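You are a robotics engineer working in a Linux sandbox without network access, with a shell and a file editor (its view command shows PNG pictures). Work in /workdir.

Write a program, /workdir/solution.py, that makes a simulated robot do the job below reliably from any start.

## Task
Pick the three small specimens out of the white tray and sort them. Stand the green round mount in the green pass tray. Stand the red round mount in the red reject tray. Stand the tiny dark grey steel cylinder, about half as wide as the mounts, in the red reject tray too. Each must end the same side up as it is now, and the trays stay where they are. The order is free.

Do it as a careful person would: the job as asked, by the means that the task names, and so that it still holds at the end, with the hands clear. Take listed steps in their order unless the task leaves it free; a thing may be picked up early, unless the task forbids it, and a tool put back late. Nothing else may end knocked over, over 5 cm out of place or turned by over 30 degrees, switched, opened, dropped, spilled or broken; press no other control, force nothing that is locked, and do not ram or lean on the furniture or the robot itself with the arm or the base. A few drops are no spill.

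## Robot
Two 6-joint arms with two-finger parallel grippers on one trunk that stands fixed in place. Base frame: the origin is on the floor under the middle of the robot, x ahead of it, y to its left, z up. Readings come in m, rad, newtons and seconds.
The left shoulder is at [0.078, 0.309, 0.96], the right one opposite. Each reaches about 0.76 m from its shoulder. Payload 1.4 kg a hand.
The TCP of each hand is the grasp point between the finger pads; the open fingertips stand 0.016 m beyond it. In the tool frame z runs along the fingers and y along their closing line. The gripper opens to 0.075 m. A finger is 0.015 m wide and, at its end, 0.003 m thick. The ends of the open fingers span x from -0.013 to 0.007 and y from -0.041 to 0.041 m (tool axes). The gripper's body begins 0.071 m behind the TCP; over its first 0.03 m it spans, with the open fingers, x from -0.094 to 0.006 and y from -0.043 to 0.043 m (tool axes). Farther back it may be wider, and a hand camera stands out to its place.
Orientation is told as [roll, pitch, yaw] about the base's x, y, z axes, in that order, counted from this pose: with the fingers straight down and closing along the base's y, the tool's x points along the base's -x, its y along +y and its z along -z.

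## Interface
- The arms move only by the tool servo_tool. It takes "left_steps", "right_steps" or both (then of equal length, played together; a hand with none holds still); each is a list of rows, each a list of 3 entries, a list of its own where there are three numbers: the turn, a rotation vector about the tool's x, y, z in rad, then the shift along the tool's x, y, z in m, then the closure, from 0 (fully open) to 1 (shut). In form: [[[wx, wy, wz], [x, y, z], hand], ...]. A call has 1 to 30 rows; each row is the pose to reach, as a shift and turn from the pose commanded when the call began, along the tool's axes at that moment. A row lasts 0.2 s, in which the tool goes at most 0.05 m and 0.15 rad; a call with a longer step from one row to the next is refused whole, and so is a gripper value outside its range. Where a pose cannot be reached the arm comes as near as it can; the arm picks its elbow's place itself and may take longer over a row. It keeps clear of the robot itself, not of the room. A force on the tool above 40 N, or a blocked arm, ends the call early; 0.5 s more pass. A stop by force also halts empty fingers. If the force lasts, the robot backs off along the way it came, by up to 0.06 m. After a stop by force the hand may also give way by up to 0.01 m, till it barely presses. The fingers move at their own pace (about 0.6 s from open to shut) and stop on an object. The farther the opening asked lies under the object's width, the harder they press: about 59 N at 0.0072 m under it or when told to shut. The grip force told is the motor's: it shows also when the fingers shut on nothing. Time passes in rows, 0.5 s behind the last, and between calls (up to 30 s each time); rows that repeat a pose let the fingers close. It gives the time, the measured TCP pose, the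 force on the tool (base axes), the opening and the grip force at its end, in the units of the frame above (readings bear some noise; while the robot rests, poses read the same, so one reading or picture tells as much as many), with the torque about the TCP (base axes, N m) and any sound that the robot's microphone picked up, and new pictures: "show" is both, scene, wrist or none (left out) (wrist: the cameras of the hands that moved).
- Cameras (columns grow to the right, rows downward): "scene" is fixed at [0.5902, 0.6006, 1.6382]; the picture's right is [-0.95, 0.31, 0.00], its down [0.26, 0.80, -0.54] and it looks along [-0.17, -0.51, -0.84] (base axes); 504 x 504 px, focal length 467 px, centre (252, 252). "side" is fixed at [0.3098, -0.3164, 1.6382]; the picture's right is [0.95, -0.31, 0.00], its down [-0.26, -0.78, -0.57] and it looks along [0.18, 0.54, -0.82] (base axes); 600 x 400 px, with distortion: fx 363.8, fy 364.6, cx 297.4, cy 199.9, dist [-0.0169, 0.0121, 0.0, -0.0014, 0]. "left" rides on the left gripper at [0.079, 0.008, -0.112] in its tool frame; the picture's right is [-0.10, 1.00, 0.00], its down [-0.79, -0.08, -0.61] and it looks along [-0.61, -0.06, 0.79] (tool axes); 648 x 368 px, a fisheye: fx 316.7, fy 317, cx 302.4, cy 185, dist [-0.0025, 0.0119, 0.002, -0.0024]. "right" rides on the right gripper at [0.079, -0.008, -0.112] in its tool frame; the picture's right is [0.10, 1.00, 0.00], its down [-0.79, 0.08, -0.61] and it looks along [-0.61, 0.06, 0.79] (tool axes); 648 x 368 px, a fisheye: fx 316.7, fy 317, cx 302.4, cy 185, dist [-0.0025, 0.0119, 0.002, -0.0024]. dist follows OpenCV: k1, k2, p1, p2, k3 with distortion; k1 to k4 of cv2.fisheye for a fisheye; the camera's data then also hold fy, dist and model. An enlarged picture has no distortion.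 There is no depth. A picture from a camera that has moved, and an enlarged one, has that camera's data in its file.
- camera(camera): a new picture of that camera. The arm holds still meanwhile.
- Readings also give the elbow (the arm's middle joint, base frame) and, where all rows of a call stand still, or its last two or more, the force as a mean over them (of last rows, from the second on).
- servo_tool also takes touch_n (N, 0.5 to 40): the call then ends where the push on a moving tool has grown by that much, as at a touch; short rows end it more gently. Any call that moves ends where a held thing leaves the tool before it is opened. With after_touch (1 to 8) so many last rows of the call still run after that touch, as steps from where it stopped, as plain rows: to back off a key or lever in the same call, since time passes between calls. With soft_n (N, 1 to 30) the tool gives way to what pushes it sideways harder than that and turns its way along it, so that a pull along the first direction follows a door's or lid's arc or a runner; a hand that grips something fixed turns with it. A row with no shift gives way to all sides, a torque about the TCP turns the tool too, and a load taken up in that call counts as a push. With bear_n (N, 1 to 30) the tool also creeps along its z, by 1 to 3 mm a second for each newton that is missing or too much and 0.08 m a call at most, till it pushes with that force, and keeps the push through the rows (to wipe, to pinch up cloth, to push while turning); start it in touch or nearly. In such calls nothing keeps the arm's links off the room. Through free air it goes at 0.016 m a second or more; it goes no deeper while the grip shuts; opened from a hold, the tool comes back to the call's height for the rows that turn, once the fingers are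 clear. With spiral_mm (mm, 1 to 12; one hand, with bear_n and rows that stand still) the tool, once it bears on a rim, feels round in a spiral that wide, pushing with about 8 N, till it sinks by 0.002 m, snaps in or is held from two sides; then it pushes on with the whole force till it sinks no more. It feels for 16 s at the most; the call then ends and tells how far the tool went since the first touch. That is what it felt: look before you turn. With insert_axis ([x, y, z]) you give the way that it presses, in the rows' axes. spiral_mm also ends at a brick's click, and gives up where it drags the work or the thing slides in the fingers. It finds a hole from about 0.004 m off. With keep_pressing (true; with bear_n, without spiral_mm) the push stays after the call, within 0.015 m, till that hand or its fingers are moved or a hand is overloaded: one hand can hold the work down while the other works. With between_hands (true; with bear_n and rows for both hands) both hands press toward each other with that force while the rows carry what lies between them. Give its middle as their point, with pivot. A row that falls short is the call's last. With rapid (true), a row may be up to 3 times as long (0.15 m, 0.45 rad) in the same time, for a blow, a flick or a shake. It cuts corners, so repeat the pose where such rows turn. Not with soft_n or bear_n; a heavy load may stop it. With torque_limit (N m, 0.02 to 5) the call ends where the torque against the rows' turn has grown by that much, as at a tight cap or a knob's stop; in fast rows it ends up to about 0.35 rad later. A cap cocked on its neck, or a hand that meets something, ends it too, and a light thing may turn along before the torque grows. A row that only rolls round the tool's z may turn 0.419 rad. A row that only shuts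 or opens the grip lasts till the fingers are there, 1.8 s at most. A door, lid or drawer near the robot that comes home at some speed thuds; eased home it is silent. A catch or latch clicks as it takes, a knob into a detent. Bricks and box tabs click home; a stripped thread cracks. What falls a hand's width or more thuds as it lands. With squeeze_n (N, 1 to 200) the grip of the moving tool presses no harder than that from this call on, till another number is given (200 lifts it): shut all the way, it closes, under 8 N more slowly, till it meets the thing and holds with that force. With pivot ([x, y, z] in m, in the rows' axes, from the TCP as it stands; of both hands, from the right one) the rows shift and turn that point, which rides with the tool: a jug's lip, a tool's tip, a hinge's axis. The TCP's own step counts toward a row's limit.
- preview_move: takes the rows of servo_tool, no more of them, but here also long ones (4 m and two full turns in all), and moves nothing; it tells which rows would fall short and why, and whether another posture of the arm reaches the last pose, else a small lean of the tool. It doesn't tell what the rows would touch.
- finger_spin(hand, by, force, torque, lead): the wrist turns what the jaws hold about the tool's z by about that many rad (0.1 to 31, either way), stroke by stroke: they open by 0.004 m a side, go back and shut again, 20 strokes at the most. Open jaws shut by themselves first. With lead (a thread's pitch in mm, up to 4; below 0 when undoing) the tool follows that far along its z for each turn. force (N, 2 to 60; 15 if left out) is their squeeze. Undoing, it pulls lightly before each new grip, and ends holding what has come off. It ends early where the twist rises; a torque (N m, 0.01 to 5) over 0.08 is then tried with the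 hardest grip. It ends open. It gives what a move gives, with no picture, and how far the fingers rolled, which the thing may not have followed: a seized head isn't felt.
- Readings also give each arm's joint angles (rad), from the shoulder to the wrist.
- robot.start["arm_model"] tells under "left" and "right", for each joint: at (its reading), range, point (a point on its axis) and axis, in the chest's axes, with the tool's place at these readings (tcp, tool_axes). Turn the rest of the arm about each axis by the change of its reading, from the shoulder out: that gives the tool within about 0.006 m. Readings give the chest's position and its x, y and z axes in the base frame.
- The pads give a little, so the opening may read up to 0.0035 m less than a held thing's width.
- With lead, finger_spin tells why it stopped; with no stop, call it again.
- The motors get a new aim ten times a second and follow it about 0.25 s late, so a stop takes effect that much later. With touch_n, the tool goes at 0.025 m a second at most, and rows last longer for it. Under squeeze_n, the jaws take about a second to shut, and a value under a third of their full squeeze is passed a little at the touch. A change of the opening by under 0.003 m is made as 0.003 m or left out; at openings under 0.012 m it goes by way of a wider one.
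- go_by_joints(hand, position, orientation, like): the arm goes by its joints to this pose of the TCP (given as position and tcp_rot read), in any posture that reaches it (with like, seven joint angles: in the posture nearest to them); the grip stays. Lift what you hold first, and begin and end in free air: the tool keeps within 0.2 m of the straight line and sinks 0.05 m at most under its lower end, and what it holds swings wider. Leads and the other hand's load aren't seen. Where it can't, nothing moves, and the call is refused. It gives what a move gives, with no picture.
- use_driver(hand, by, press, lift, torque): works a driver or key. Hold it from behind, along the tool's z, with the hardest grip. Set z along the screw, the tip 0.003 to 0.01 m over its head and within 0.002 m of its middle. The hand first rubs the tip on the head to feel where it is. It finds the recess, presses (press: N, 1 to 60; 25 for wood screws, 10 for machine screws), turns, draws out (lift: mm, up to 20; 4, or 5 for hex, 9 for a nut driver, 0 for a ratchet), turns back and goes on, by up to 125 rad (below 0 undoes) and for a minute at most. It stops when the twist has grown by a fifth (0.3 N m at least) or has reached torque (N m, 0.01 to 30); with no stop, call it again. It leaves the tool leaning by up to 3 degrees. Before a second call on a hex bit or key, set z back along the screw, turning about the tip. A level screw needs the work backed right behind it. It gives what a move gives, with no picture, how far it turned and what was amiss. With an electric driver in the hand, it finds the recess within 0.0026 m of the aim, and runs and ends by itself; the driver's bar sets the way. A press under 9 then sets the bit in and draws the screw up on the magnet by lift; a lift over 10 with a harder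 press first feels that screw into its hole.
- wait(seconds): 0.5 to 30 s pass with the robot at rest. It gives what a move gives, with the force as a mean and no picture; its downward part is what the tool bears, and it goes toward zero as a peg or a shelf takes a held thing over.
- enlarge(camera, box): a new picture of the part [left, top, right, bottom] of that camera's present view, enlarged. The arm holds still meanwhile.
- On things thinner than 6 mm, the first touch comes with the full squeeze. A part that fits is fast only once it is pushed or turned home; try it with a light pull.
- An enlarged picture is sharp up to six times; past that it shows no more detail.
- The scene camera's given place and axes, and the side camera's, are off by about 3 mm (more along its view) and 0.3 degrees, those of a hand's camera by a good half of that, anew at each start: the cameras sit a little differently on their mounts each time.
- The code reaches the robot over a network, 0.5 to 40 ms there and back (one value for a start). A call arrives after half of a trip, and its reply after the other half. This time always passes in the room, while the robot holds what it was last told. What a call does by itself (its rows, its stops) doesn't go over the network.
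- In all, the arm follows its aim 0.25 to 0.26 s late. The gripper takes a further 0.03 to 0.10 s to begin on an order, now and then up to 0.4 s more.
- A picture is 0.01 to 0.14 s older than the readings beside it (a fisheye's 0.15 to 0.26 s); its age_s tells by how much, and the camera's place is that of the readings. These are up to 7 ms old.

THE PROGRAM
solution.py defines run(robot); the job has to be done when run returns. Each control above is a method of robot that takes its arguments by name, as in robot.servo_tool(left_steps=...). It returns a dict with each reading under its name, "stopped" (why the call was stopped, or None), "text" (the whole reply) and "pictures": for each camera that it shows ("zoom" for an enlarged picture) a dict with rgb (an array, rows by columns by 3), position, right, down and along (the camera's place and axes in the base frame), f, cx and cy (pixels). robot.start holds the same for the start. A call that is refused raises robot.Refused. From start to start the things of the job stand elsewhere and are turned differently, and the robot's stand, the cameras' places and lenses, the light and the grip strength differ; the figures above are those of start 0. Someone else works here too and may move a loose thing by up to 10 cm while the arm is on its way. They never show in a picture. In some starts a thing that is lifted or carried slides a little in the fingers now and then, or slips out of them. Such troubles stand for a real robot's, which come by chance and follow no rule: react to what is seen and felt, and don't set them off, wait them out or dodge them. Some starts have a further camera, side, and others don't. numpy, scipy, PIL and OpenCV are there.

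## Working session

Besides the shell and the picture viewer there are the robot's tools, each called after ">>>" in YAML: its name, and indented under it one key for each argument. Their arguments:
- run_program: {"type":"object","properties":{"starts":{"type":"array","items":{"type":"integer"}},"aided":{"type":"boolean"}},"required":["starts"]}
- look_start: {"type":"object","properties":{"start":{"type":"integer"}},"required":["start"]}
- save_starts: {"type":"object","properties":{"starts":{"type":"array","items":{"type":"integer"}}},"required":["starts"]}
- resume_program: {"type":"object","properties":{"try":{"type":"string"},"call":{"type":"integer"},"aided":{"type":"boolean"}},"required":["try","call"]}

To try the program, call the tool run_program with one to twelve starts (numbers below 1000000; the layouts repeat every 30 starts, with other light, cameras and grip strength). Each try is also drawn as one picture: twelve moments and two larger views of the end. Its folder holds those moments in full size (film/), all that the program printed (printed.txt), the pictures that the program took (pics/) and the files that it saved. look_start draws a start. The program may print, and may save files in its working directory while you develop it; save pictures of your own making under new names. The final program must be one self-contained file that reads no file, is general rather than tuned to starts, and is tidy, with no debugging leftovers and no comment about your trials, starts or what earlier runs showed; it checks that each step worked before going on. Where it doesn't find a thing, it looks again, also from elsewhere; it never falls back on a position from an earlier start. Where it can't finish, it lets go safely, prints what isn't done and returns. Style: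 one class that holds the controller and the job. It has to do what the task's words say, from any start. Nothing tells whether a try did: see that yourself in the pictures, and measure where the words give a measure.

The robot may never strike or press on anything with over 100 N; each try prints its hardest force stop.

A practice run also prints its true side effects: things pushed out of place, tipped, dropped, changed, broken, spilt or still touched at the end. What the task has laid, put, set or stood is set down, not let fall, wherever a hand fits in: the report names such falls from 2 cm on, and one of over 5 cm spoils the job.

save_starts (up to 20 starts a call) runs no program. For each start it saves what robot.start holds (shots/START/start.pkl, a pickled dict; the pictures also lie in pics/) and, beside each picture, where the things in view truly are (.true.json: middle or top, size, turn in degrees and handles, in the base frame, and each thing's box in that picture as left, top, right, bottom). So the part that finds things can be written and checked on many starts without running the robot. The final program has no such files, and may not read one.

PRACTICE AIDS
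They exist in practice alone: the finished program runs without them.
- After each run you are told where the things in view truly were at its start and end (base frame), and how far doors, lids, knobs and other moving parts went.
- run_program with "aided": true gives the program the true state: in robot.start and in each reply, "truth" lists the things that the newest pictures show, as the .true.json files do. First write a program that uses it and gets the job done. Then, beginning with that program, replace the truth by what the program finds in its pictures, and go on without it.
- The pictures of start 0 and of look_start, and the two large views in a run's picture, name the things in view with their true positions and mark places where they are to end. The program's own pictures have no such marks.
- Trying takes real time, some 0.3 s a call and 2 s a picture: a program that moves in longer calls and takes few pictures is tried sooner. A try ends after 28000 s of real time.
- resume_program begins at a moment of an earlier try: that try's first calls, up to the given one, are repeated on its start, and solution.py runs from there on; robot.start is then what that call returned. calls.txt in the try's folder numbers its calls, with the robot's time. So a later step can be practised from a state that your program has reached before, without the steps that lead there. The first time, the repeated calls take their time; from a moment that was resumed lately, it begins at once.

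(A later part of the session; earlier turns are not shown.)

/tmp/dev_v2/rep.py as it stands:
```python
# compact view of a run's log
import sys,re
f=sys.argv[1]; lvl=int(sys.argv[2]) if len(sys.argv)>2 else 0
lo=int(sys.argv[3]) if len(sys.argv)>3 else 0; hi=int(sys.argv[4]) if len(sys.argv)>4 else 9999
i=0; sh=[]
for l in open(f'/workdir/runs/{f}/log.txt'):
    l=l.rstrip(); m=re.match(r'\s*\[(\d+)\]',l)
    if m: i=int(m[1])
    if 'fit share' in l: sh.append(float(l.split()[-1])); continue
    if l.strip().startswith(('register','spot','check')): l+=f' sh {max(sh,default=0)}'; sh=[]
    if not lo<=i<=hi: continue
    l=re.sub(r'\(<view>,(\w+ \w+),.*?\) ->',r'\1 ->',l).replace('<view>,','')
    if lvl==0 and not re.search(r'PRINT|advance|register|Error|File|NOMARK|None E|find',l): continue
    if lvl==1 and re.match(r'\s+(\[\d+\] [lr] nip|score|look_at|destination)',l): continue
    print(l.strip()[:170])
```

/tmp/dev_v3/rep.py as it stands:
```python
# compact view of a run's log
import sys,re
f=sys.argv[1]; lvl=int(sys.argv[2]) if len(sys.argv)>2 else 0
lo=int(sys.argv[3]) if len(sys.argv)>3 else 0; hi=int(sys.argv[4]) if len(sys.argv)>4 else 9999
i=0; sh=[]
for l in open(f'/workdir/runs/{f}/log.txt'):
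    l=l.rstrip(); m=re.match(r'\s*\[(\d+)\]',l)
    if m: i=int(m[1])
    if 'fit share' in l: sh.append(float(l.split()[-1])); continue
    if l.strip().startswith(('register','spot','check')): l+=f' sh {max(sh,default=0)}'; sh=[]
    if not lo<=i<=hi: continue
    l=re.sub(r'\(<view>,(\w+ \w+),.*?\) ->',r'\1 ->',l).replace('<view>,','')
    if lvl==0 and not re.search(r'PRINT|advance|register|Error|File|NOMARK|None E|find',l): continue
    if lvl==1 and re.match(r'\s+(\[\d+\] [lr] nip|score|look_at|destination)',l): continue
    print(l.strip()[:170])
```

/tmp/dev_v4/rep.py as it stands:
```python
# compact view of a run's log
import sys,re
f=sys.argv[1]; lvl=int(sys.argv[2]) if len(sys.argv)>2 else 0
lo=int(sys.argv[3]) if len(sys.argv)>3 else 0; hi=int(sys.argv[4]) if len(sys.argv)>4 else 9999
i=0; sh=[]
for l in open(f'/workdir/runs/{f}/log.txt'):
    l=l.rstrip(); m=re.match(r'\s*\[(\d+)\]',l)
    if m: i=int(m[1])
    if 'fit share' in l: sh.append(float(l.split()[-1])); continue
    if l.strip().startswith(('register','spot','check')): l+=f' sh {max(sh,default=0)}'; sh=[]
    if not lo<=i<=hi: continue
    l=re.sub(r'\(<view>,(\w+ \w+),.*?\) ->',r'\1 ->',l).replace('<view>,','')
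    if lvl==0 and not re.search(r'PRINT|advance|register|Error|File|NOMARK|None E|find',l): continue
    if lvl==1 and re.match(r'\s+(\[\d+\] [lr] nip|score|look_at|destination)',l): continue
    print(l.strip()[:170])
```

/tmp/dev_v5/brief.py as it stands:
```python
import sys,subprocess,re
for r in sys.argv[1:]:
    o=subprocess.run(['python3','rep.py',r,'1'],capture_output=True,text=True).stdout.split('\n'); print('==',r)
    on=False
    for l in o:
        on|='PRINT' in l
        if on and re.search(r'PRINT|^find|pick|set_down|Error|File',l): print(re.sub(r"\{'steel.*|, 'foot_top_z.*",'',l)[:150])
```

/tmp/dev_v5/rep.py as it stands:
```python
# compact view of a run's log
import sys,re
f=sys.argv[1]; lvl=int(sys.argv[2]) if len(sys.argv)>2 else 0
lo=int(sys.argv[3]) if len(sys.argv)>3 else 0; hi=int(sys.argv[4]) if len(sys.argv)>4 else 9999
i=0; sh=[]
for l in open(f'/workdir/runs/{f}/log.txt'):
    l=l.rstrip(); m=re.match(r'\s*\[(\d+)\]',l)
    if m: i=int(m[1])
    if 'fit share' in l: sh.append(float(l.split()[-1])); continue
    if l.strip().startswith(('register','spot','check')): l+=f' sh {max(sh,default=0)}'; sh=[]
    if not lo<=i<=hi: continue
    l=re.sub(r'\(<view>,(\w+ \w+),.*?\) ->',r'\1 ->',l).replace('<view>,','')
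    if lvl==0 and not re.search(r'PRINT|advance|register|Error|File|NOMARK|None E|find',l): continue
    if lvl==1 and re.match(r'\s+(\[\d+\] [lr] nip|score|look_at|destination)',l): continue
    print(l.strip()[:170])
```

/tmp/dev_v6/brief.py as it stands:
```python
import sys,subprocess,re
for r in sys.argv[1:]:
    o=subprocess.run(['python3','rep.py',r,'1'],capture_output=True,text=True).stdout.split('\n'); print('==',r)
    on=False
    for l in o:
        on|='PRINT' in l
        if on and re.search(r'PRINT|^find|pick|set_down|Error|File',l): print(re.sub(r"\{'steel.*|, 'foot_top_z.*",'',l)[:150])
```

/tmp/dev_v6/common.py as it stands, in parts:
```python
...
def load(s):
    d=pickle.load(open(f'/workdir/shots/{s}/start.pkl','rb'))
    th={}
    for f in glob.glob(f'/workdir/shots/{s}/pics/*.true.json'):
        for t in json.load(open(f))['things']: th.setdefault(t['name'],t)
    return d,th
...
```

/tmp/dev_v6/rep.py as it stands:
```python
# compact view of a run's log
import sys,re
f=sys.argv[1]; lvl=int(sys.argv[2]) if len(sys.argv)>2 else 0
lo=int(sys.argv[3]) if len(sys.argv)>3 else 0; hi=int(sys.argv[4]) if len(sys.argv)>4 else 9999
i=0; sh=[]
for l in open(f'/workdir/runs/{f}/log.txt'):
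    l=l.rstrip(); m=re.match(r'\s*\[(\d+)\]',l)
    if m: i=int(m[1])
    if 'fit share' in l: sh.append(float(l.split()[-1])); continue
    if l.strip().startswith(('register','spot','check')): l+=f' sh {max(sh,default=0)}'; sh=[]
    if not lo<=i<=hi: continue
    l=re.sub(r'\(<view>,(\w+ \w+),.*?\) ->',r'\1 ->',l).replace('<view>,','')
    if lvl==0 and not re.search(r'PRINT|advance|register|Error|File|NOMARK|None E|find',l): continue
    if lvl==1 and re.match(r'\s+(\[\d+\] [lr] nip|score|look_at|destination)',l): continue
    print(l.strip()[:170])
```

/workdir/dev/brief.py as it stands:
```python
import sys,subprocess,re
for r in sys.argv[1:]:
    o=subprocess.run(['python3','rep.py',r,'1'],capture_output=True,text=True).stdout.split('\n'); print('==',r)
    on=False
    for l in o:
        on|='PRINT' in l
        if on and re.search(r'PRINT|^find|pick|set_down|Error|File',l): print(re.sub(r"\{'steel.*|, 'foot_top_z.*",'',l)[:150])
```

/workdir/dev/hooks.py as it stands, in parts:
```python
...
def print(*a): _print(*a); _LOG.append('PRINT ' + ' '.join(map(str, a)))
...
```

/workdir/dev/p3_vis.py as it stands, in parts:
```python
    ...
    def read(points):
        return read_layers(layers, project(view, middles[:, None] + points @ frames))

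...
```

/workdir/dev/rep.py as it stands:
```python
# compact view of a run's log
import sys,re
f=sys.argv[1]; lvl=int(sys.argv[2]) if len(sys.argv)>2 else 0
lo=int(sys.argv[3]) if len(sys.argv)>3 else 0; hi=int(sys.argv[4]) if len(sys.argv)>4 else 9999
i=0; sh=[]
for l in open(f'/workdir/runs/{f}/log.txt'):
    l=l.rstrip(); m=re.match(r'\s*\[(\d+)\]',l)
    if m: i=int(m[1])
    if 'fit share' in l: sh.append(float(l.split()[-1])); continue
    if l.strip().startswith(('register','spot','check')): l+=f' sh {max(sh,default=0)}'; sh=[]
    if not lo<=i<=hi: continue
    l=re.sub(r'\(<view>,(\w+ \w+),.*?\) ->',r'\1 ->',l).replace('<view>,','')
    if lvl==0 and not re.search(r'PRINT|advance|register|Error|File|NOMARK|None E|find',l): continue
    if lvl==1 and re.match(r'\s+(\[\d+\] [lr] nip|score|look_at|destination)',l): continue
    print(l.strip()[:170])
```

```bash
cd /workdir/dev; cat > chk.py <<'E'
# per aided run: register and measure innovations, true carry heights, tray displacement
import pickle,glob,re,sys,numpy as np
for f in sorted(glob.glob(f'../runs/{sys.argv[1]}*/rec.pkl')):
    r=pickle.load(open(f,'rb')); L=open(f.replace('rec.pkl','log.txt')).read()
    reg=[(eval(m[1]),float(m[2])) for m in re.finditer(r'register .*-> True.* was (\[.*?\]) (\S+)',L)]
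    mz=[eval(m[1])[2] for m in re.finditer(r'measure .* was (\[.*?\]) (\S+)',L)]
    T0={};T={};H=[];prev={};top=0
    for i,(n,k,o) in enumerate(r):
        if not isinstance(o,dict): continue
        for t in o.get('truth') or []:
            if 'tray' in t['name']: T0.setdefault(t['name'],t); T[t['name']]=t
        if n!='servo_tool': continue
        for s in('left','right'):
            pos=np.array(o[s+'_position'])
            if o[s+'_gripper_force']>10 and o[s+'_finger_gap']>0.008:
                c=[t for t in o.get('truth') or [] if any(w in t['name'] for w in('resin','bolt')) and np.linalg.norm(t['centre']-pos)<0.05]
                if len(c)==1:
                    z=(c[0]['centre'][2]-(0.005 if 'bolt' in c[0]['name'] else 0.01)-0.8)*1000; top=max(top,z)
                    if s in prev and np.linalg.norm((pos-prev[s])[:2])>0.012: H.append(round(z))
            prev[s]=pos
    mv=max(np.linalg.norm(np.subtract(T[n]['centre'],T0[n]['centre'])) for n in T) if T else 0
    print(f.split('/')[2],'reg z',[round(a[2]) for a,_ in reg],'tilt',max([b for _,b in reg[1:]]),'xy',round(max(np.hypot(*a[:2]) for a,_ in reg[1:])),'mz',[round(z) for z in mz]); print('     carry',H,'top %.0f'%top,'trays %.1f mm'%(1000*mv), 'setdowns',len(re.findall(r't\S+ set_down',L)),'picks',len(re.findall(r't\S+ pick',L)))
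E
python3 chk.py 020; python3 brief.py 020_start7; python3 rep.py 020_start29 1 | head -70
```

```text
020_start28 reg z [10, 1, 0, 6, 0, 4] tilt 0.7 xy 6 mz [-1, 0, -3, 0, -4, 1]
     carry [42, 43, 41, 40, 39, 40, 46] top 46 trays 0.0 mm setdowns 3 picks 3
020_start29 reg z [16, 0, 3, -3, 3, 2] tilt 0.7 xy 2 mz [-3, 0, 0, -2, 0, -3, 0]
     carry [44, 46, 43, 47, 38, 39, 43] top 47 trays 0.0 mm setdowns 3 picks 3
020_start34 reg z [3, 2, -11, -2, 6, 4] tilt 7.7 xy 29 mz [-2, 0, -6, 0, -5, 0]
     carry [43, 33, 37, 34, 34, 36, 44] top 44 trays 0.0 mm setdowns 3 picks 3
020_start42 reg z [-7, 2, -2, 1, 1, 3] tilt 0.4 xy 3 mz [0, 0, -1, 0, -2, 0]
     carry [42, 44, 41, 37, 39, 42] top 44 trays 0.0 mm setdowns 3 picks 3
020_start61 reg z [14, 2, 1, 2, 3, 5] tilt 0.7 xy 3 mz [-3, 0, -4, 0, -6, 0]
     carry [43, 43, 44, 46, 28, 33, 45] top 46 trays 0.0 mm setdowns 3 picks 3
020_start7 reg z [2, 1, 0, 0, 2, 2, 3, 0, 2] tilt 0.8 xy 1 mz [-1, 0, -2, 0, -3, 0, -3, 0, -2, 0]
     carry [43, 38, 42, 48, 34, 37, 39] top 48 trays 1.0 mm setdowns 3 picks 5
== 020_start7
PRINT Trouble: the green mount is not where it was.
find (green mount) -> None <green mount [435.4, 269.5, 804.0] 0  0.90 M-1>
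[55] t70.1 pick (L,green mount,<grip 46 -0 0.0050 0.044>)
PRINT Trouble: the left hand was stopped (stopped in row 5 (left hand): the held thing left the tool; the commanded pose is now the measured one).
[72] t90.3 pick (L,red mount,<grip 40 -0 0.0050 0.044>)
PRINT Trouble: the left hand was stopped (stopped in row 5 (left hand): the held thing left the tool; the commanded pose is now the measured one).
find (red mount) -> None <red mount [475.6, 285.5, 804.0] 0  0.89 M+1>
[93] t117.7 pick (L,red mount,<grip 40 -0 0.0050 0.044>)
[108] t137.1 set_down (L,[452.1, -18.3, 804.0],<grip 40 -0 0.0050 0.044>)
set_down (L,[452.1, -18.3, 804.0],<grip 40 -0 0.0050 0.044>) -> True
find (green mount) -> None <green mount [433.8, 268.6, 804.0] 0  0.90 M-1>
[129] t166.7 pick (L,green mount,<grip 46 -0 0.0050 0.044>)
[143] t185.8 set_down (L,[433.5, -192.2, 804.0],<grip 46 -45 0.0050 0.044>)
set_down (L,[433.5, -192.2, 804.0],<grip 46 -45 0.0050 0.044>) -> True
find (steel cylinder) -> None <steel cylinder [414.4, 8.1, 804.0] 0  0.91 M+1>
find (red mount) -> None <red mount [453.3, -20.2, 804.0] 0  0.87 M+1>
find (green mount) -> None <green mount [435.2, -197.6, 804.0] 0  0.71 M-1>
[0] t0.0 advance (steel cylinder)
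[3] pic {'camera': 'scene'}
[4] pic {'camera': 'side'}
[5] pic {'camera': 'scene', 'box': [142, 338, 240, 436]}
spot green mount -> <green mount [425.0, 333.2, 802.4] 0  0.84 M-1> sh 0.97
spot red mount -> <red mount [478.7, 282.5, 802.9] 0  0.83 M+1> sh 0
spot steel cylinder -> <steel cylinder [431.7, 233.0, 803.5] 0  0.91 M+1> sh 0
survey (white tray) -> None <white tray [451.4, 280.8, 800.0] 90  0.00> <green mount [425.0, 333.2, 804.0] 0  0.84 M-1> <red mount [478.7, 282.5, 804.0] 0  0.83 M+1> <ste
[6] pic {'camera': 'scene'}
[7] pic {'camera': 'side'}
survey (red tray) -> None <white tray [451.4, 280.8, 800.0] 90  0.00> <green mount [425.0, 333.2, 804.0] 0  0.84 M-1> <red mount [478.7, 282.5, 804.0] 0  0.83 M+1> <steel
[8] pic {'camera': 'scene'}
[9] pic {'camera': 'side'}
survey (green tray) -> None <white tray [451.4, 280.8, 800.0] 90  0.00> <green mount [425.0, 333.2, 804.0] 0  0.84 M-1> <red mount [478.7, 282.5, 804.0] 0  0.83 M+1> <ste
plan (steel cylinder) -> (L,0.698)
[9] t6.3 look_at (L,<white tray [451.4, 280.8, 800.0] 90  0.00>,0.233)
[12] pic {'camera': 'left', 'box': [195, 62, 410, 277]}
check_camera (L) -> None [-2.8, 1.3, 4.4] sh 0.87
[13] pic {'camera': 'left'}
register (L,white tray) -> True E [-0.0, 5.7, -1.3] d [-1.8, 7.9, -17.5] nip [355.3, 288.2, 876.6] was [1.5, -7.6, 15.6] 5.5 <white tray [449.4, 284.1, 800.0] 91  0.00> s
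spot green mount -> <green mount [425.3, 336.4, 800.8] 0  0.89 M+1> sh 0
spot red mount -> <red mount [477.1, 284.3, 803.9] 0  0.88 M+1> sh 0
spot steel cylinder -> <steel cylinder [431.0, 233.4, 802.7] 0  0.88 M+1> sh 0
plan (steel cylinder) -> (L,0.698)
[16] pic {'camera': 'left', 'box': [208, 0, 374, 166]}
spot steel cylinder -> <steel cylinder [429.7, 231.9, 801.2] 0  0.91 M+1> sh 0
measure (L,steel cylinder) -> None E [1.1, 5.7, -1.4] d [-1.3, 11.5, -17.1] nip [428.2, 233.8, 851.8] was [0.0, 0.0, -2.8] 0.0
approach (L,steel cylinder,0.698) -> <grip 40 -0 0.0025 0.030>
[16] t20.5 pick (L,steel cylinder,<grip 40 -0 0.0025 0.030>)
lower (L,[429.7, 231.9, 818.0]) -> False
[21] pic {'camera': 'left', 'box': [202, 29, 388, 215]}
spot steel cylinder -> <steel cylinder [429.8, 231.9, 804.2] 0  0.90 M+1> sh 0
measure (L,steel cylinder) -> None E [1.1, 5.7, -1.4] d [-1.2, 11.6, -17.0] nip [429.7, 232.4, 817.9] was [0.0, 0.0, 0.2] 0.0
lower (L,[429.8, 231.9, 806.5]) -> False
[27] t32.8 place (L)
[29] pic {'camera': 'left'}
register (L,red tray) -> True E [3.8, 5.1, -1.8] d [3.9, 19.7, -16.8] nip [417.3, 83.0, 844.6] was [-2.4, 0.5, 0.2] 0.7 <red tray [444.3, 63.1, 800.0] 86  0.00> sh 0.97
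[29] t35.7 set_down (L,[444.3, 83.1, 804.0],<grip 40 -0 0.0025 0.030>)
lower (L,[444.3, 83.1, 806.5]) -> True
[41] pic {'camera': 'left', 'box': [207, 0, 379, 172]}
spot steel cylinder -> <steel cylinder [446.0, 80.9, 803.6] 0  0.91 M+1> sh 0
set_down (L,[444.3, 83.1, 804.0],<grip 40 -0 0.0025 0.030>) -> True
[41] t49.3 advance (green mount)
plan (green mount) -> (L,0.803)
[41] t49.3 look_at (L,<white tray [449.4, 284.1, 800.0] 91  0.00>,0.336)
[43] pic {'camera': 'left'}
register (L,white tray) -> True E [0.5, 5.8, -1.8] d [-0.4, 7.4, -20.1] nip [356.3, 283.0, 890.0] was [1.6, 0.3, 2.9] 0.1 <white tray [449.9, 283.6, 800.0] 90  0.00> sh 1
spot green mount -> <green mount [426.9, 336.5, 800.3] 0  0.88 M-1> sh 0
spot red mount -> <red mount [478.3, 283.5, 803.3] 0  0.88 M+1> sh 0
plan (green mount) -> (L,0.803)
[46] pic {'camera': 'left', 'box': [221, 0, 395, 174]}
spot green mount -> <green mount [453.4, 322.2, 801.4] 0  0.86 M-1> sh 0
measure (L,green mount) -> None E [-2.8, 3.8, -1.1] d [2.6, -2.7, -7.0] nip [425.6, 336.0, 849.7] was [0.0, 0.0, 0.0] 0.0
[48] pic {'camera': 'left', 'box': [201, 0, 378, 177]}
spot green mount -> <green mount [452.7, 321.7, 802.3] 0  0.92 M-1> sh 0
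measure (L,green mount) -> None E [-0.9, 5.3, -1.8] d [0.8, 2.0, -18.3] nip [452.4, 321.8, 849.6] was [0.0, 0.0, -1.7] 0.0
approach (L,green mount,0.803) -> <grip 46 -15 0.0050 0.044>
[48] t62.4 pick (L,green mount,<grip 46 -15 0.0050 0.044>)
lower (L,[452.7, 321.7, 828.0]) -> False
[52] pic {'camera': 'left', 'box': [198, 6, 381, 189]}
spot green mount -> <green mount [452.6, 322.1, 803.5] 0  0.92 M-1> sh 0
measure (L,green mount) -> None E [-0.9, 5.3, -1.8] d [1.1, 2.1, -17.8] nip [452.2, 321.8, 829.4] was [0.0, 0.0, -0.5] 0.0
lower (L,[452.6, 322.1, 809.0]) -> False
[58] t74.1 place (L)
[61] pic {'camera': 'left'}
register (L,green tray) -> True E [4.7, 3.5, -1.5] d [9.9, 22.0, -22.1] nip [435.2, -194.4, 851.7] was [-1.1, 1.8, -2.7] 0.7 <green tray [461.4, -214.0, 800.0] 143  0.00>
[61] t82.4 set_down (L,[441.4, -194.0, 804.0],<grip 46 -45 0.0050 0.044>)
lower (L,[441.4, -194.0, 809.0]) -> True
[73] pic {'camera': 'left', 'box': [209, 0, 396, 187]}
spot green mount -> <green mount [439.6, -197.5, 804.9] 0  0.87 M-1> sh 0Exception ignored on flushing sys.stdout:
BrokenPipeError: [Errno 32] Broken pipe
```

```bash
cd /workdir/dev; python3 rep.py 020_start34 1 | grep -E "register|measure|pick|set_down|look_at" | cut -c1-175; python3 rep.py 020_start61 1 | grep -E "register|measure" | cut -c1-175
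```

```text
[9] t5.7 look_at (L,<white tray [449.5, 70.9, 800.0] 90  0.00>,0.023)
register (L,white tray) -> True E [4.2, -0.4, -0.7] d [1.4, 11.8, -4.9] nip [356.3, 83.9, 888.4] was [-2.7, -11.7, 2.9] 4.1 <white tray [449.4, 69.8, 800.0] 90  0.00> sh 
measure (L,steel cylinder) -> None E [4.3, -0.3, -0.7] d [1.0, 12.0, -5.1] nip [426.9, 22.8, 854.1] was [0.0, 0.0, -1.5] 0.0
[16] t21.4 pick (L,steel cylinder,<grip 40 -0 0.0025 0.030>)
measure (L,steel cylinder) -> None E [4.3, -0.3, -0.6] d [0.8, 12.1, -4.8] nip [430.8, 22.5, 818.7] was [0.0, 0.0, -0.2] 0.0
register (L,red tray) -> True E [4.6, -0.9, -0.6] d [5.1, 16.5, -7.3] nip [420.4, -87.7, 844.5] was [-2.1, -4.6, 1.9] 0.3 <red tray [448.0, -105.9, 800.0] 166  0.00> sh 0
[29] t36.9 set_down (L,[418.0, -95.9, 804.0],<grip 40 -0 0.0025 0.030>)
set_down (L,[418.0, -95.9, 804.0],<grip 40 -0 0.0025 0.030>) -> True
[41] t50.4 look_at (R,<white tray [449.4, 69.8, 800.0] 90  0.00>,0.123)
register (R,white tray) -> True E [6.1, -3.6, -1.4] d [-17.7, 21.7, 7.2] nip [338.2, 94.7, 903.5] was [15.9, -24.6, -11.1] 7.7 <white tray [449.7, 69.0, 800.0] 90  0.00> 
measure (R,green mount) -> None E [4.2, -3.6, -1.6] d [-14.6, 16.7, 12.8] nip [425.0, 122.4, 859.5] was [0.0, 0.0, -5.7] 0.0
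[50] t73.1 pick (R,green mount,<grip 40 60 0.0050 0.038>)
measure (R,green mount) -> None E [4.2, -3.7, -1.6] d [-14.8, 16.6, 12.9] nip [423.5, 122.0, 828.0] was [0.0, 0.0, -0.0] 0.0
register (R,green tray) -> True E [-1.1, -6.2, -1.0] d [-4.7, -9.2, 15.7] nip [478.7, -393.1, 848.8] was [-2.1, 2.1, -1.8] 1.0 <green tray [506.5, -389.8, 800.0] 128  0.0
[65] t95.3 set_down (R,[496.5, -389.8, 804.0],<grip 40 15 0.0050 0.044>)
set_down (R,[496.5, -389.8, 804.0],<grip 40 15 0.0050 0.044>) -> True
[76] t108.4 look_at (R,<white tray [449.7, 69.0, 800.0] 90  0.00>,0.069)
register (R,white tray) -> True E [5.9, -3.8, -1.2] d [-15.7, 21.2, 5.3] nip [353.9, 66.3, 887.7] was [0.1, 1.3, 5.6] 0.6 <white tray [449.7, 69.4, 800.0] 90  0.00> sh 1.
measure (R,red mount) -> None E [5.2, -4.5, -1.1] d [-14.3, 15.9, 10.8] nip [475.6, 66.7, 859.0] was [0.0, 0.0, -4.8] 0.0
[82] t118.8 pick (R,red mount,<grip 46 -0 0.0050 0.044>)
measure (R,red mount) -> None E [5.2, -4.5, -1.1] d [-14.9, 15.2, 11.7] nip [478.4, 66.9, 828.7] was [0.0, 0.0, -0.4] 0.0
register (R,red tray) -> True E [4.1, -6.0, -0.9] d [-8.6, 17.1, 15.1] nip [418.2, -111.1, 838.0] was [-1.9, -6.0, 3.5] 0.5 <red tray [447.9, -107.8, 800.0] 167  0.00> sh
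[97] t137.1 set_down (R,[467.9, -117.8, 804.0],<grip 46 -0 0.0050 0.044>)
set_down (R,[467.9, -117.8, 804.0],<grip 46 -0 0.0050 0.044>) -> True
register (R,white tray) -> True E [-1.7, 4.2, -1.1] d [5.6, -15.8, -18.7] nip [460.8, 50.2, 880.6] was [-5.6, 14.9, 14.1] 4.1 <white tray [549.3, 65.1, 800.0] 90  0.00> s
measure (R,steel cylinder) -> None E [-1.1, 4.6, -0.8] d [4.3, -14.0, -18.4] nip [530.4, 14.0, 858.7] was [0.0, 0.0, -3.0] 0.0
measure (R,steel cylinder) -> None E [-1.1, 4.6, -0.8] d [3.7, -14.5, -18.2] nip [529.9, 14.8, 817.8] was [0.0, 0.0, -0.0] 0.0
register (R,red tray) -> True E [0.3, 4.7, -0.5] d [2.8, -10.1, -17.6] nip [496.8, -172.3, 842.5] was [-1.9, 1.6, 1.8] 0.4 <red tray [525.8, -170.9, 800.0] 5  0.00> sh 0.
register (R,white tray) -> True E [-2.0, 4.0, -0.7] d [7.2, -16.1, -19.7] nip [452.4, 66.3, 892.1] was [1.2, -1.2, 1.4] 0.0 <white tray [549.8, 65.0, 800.0] 90  0.00> sh 
measure (R,green mount) -> None E [-2.0, 5.1, -0.2] d [5.0, -15.3, -21.9] nip [522.0, 117.4, 858.0] was [0.0, 0.0, -4.2] 0.0
measure (R,green mount) -> None E [-1.9, 5.1, -0.2] d [4.5, -15.7, -21.5] nip [525.0, 116.5, 826.0] was [0.0, 0.0, -0.4] 0.0
register (R,green tray) -> True E [3.5, 4.4, -0.5] d [4.5, -0.6, -16.9] nip [505.7, -360.0, 845.8] was [-2.7, -0.1, 2.0] 0.7 <green tray [536.6, -359.2, 800.0] 0  0.00> s
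register (R,white tray) -> True E [-1.8, 4.1, -0.9] d [7.1, -16.8, -19.8] nip [453.8, 63.9, 891.1] was [0.1, 0.4, 3.0] 0.5 <white tray [549.6, 64.3, 800.0] 90  0.00> sh 1
measure (R,red mount) -> None E [-1.2, 5.1, -0.5] d [5.1, -14.2, -21.2] nip [576.7, 63.2, 860.4] was [0.0, 0.0, -5.5] 0.0
measure (R,red mount) -> None E [-1.2, 5.1, -0.4] d [4.5, -14.7, -21.6] nip [578.5, 63.6, 827.3] was [0.0, 0.0, 0.3] 0.0
register (R,red tray) -> True E [0.2, 4.5, -0.4] d [4.3, -10.1, -19.0] nip [494.5, -171.2, 837.9] was [-0.9, 0.3, 4.6] 0.5 <red tray [525.8, -171.0, 800.0] 5  0.00> sh 1.
```

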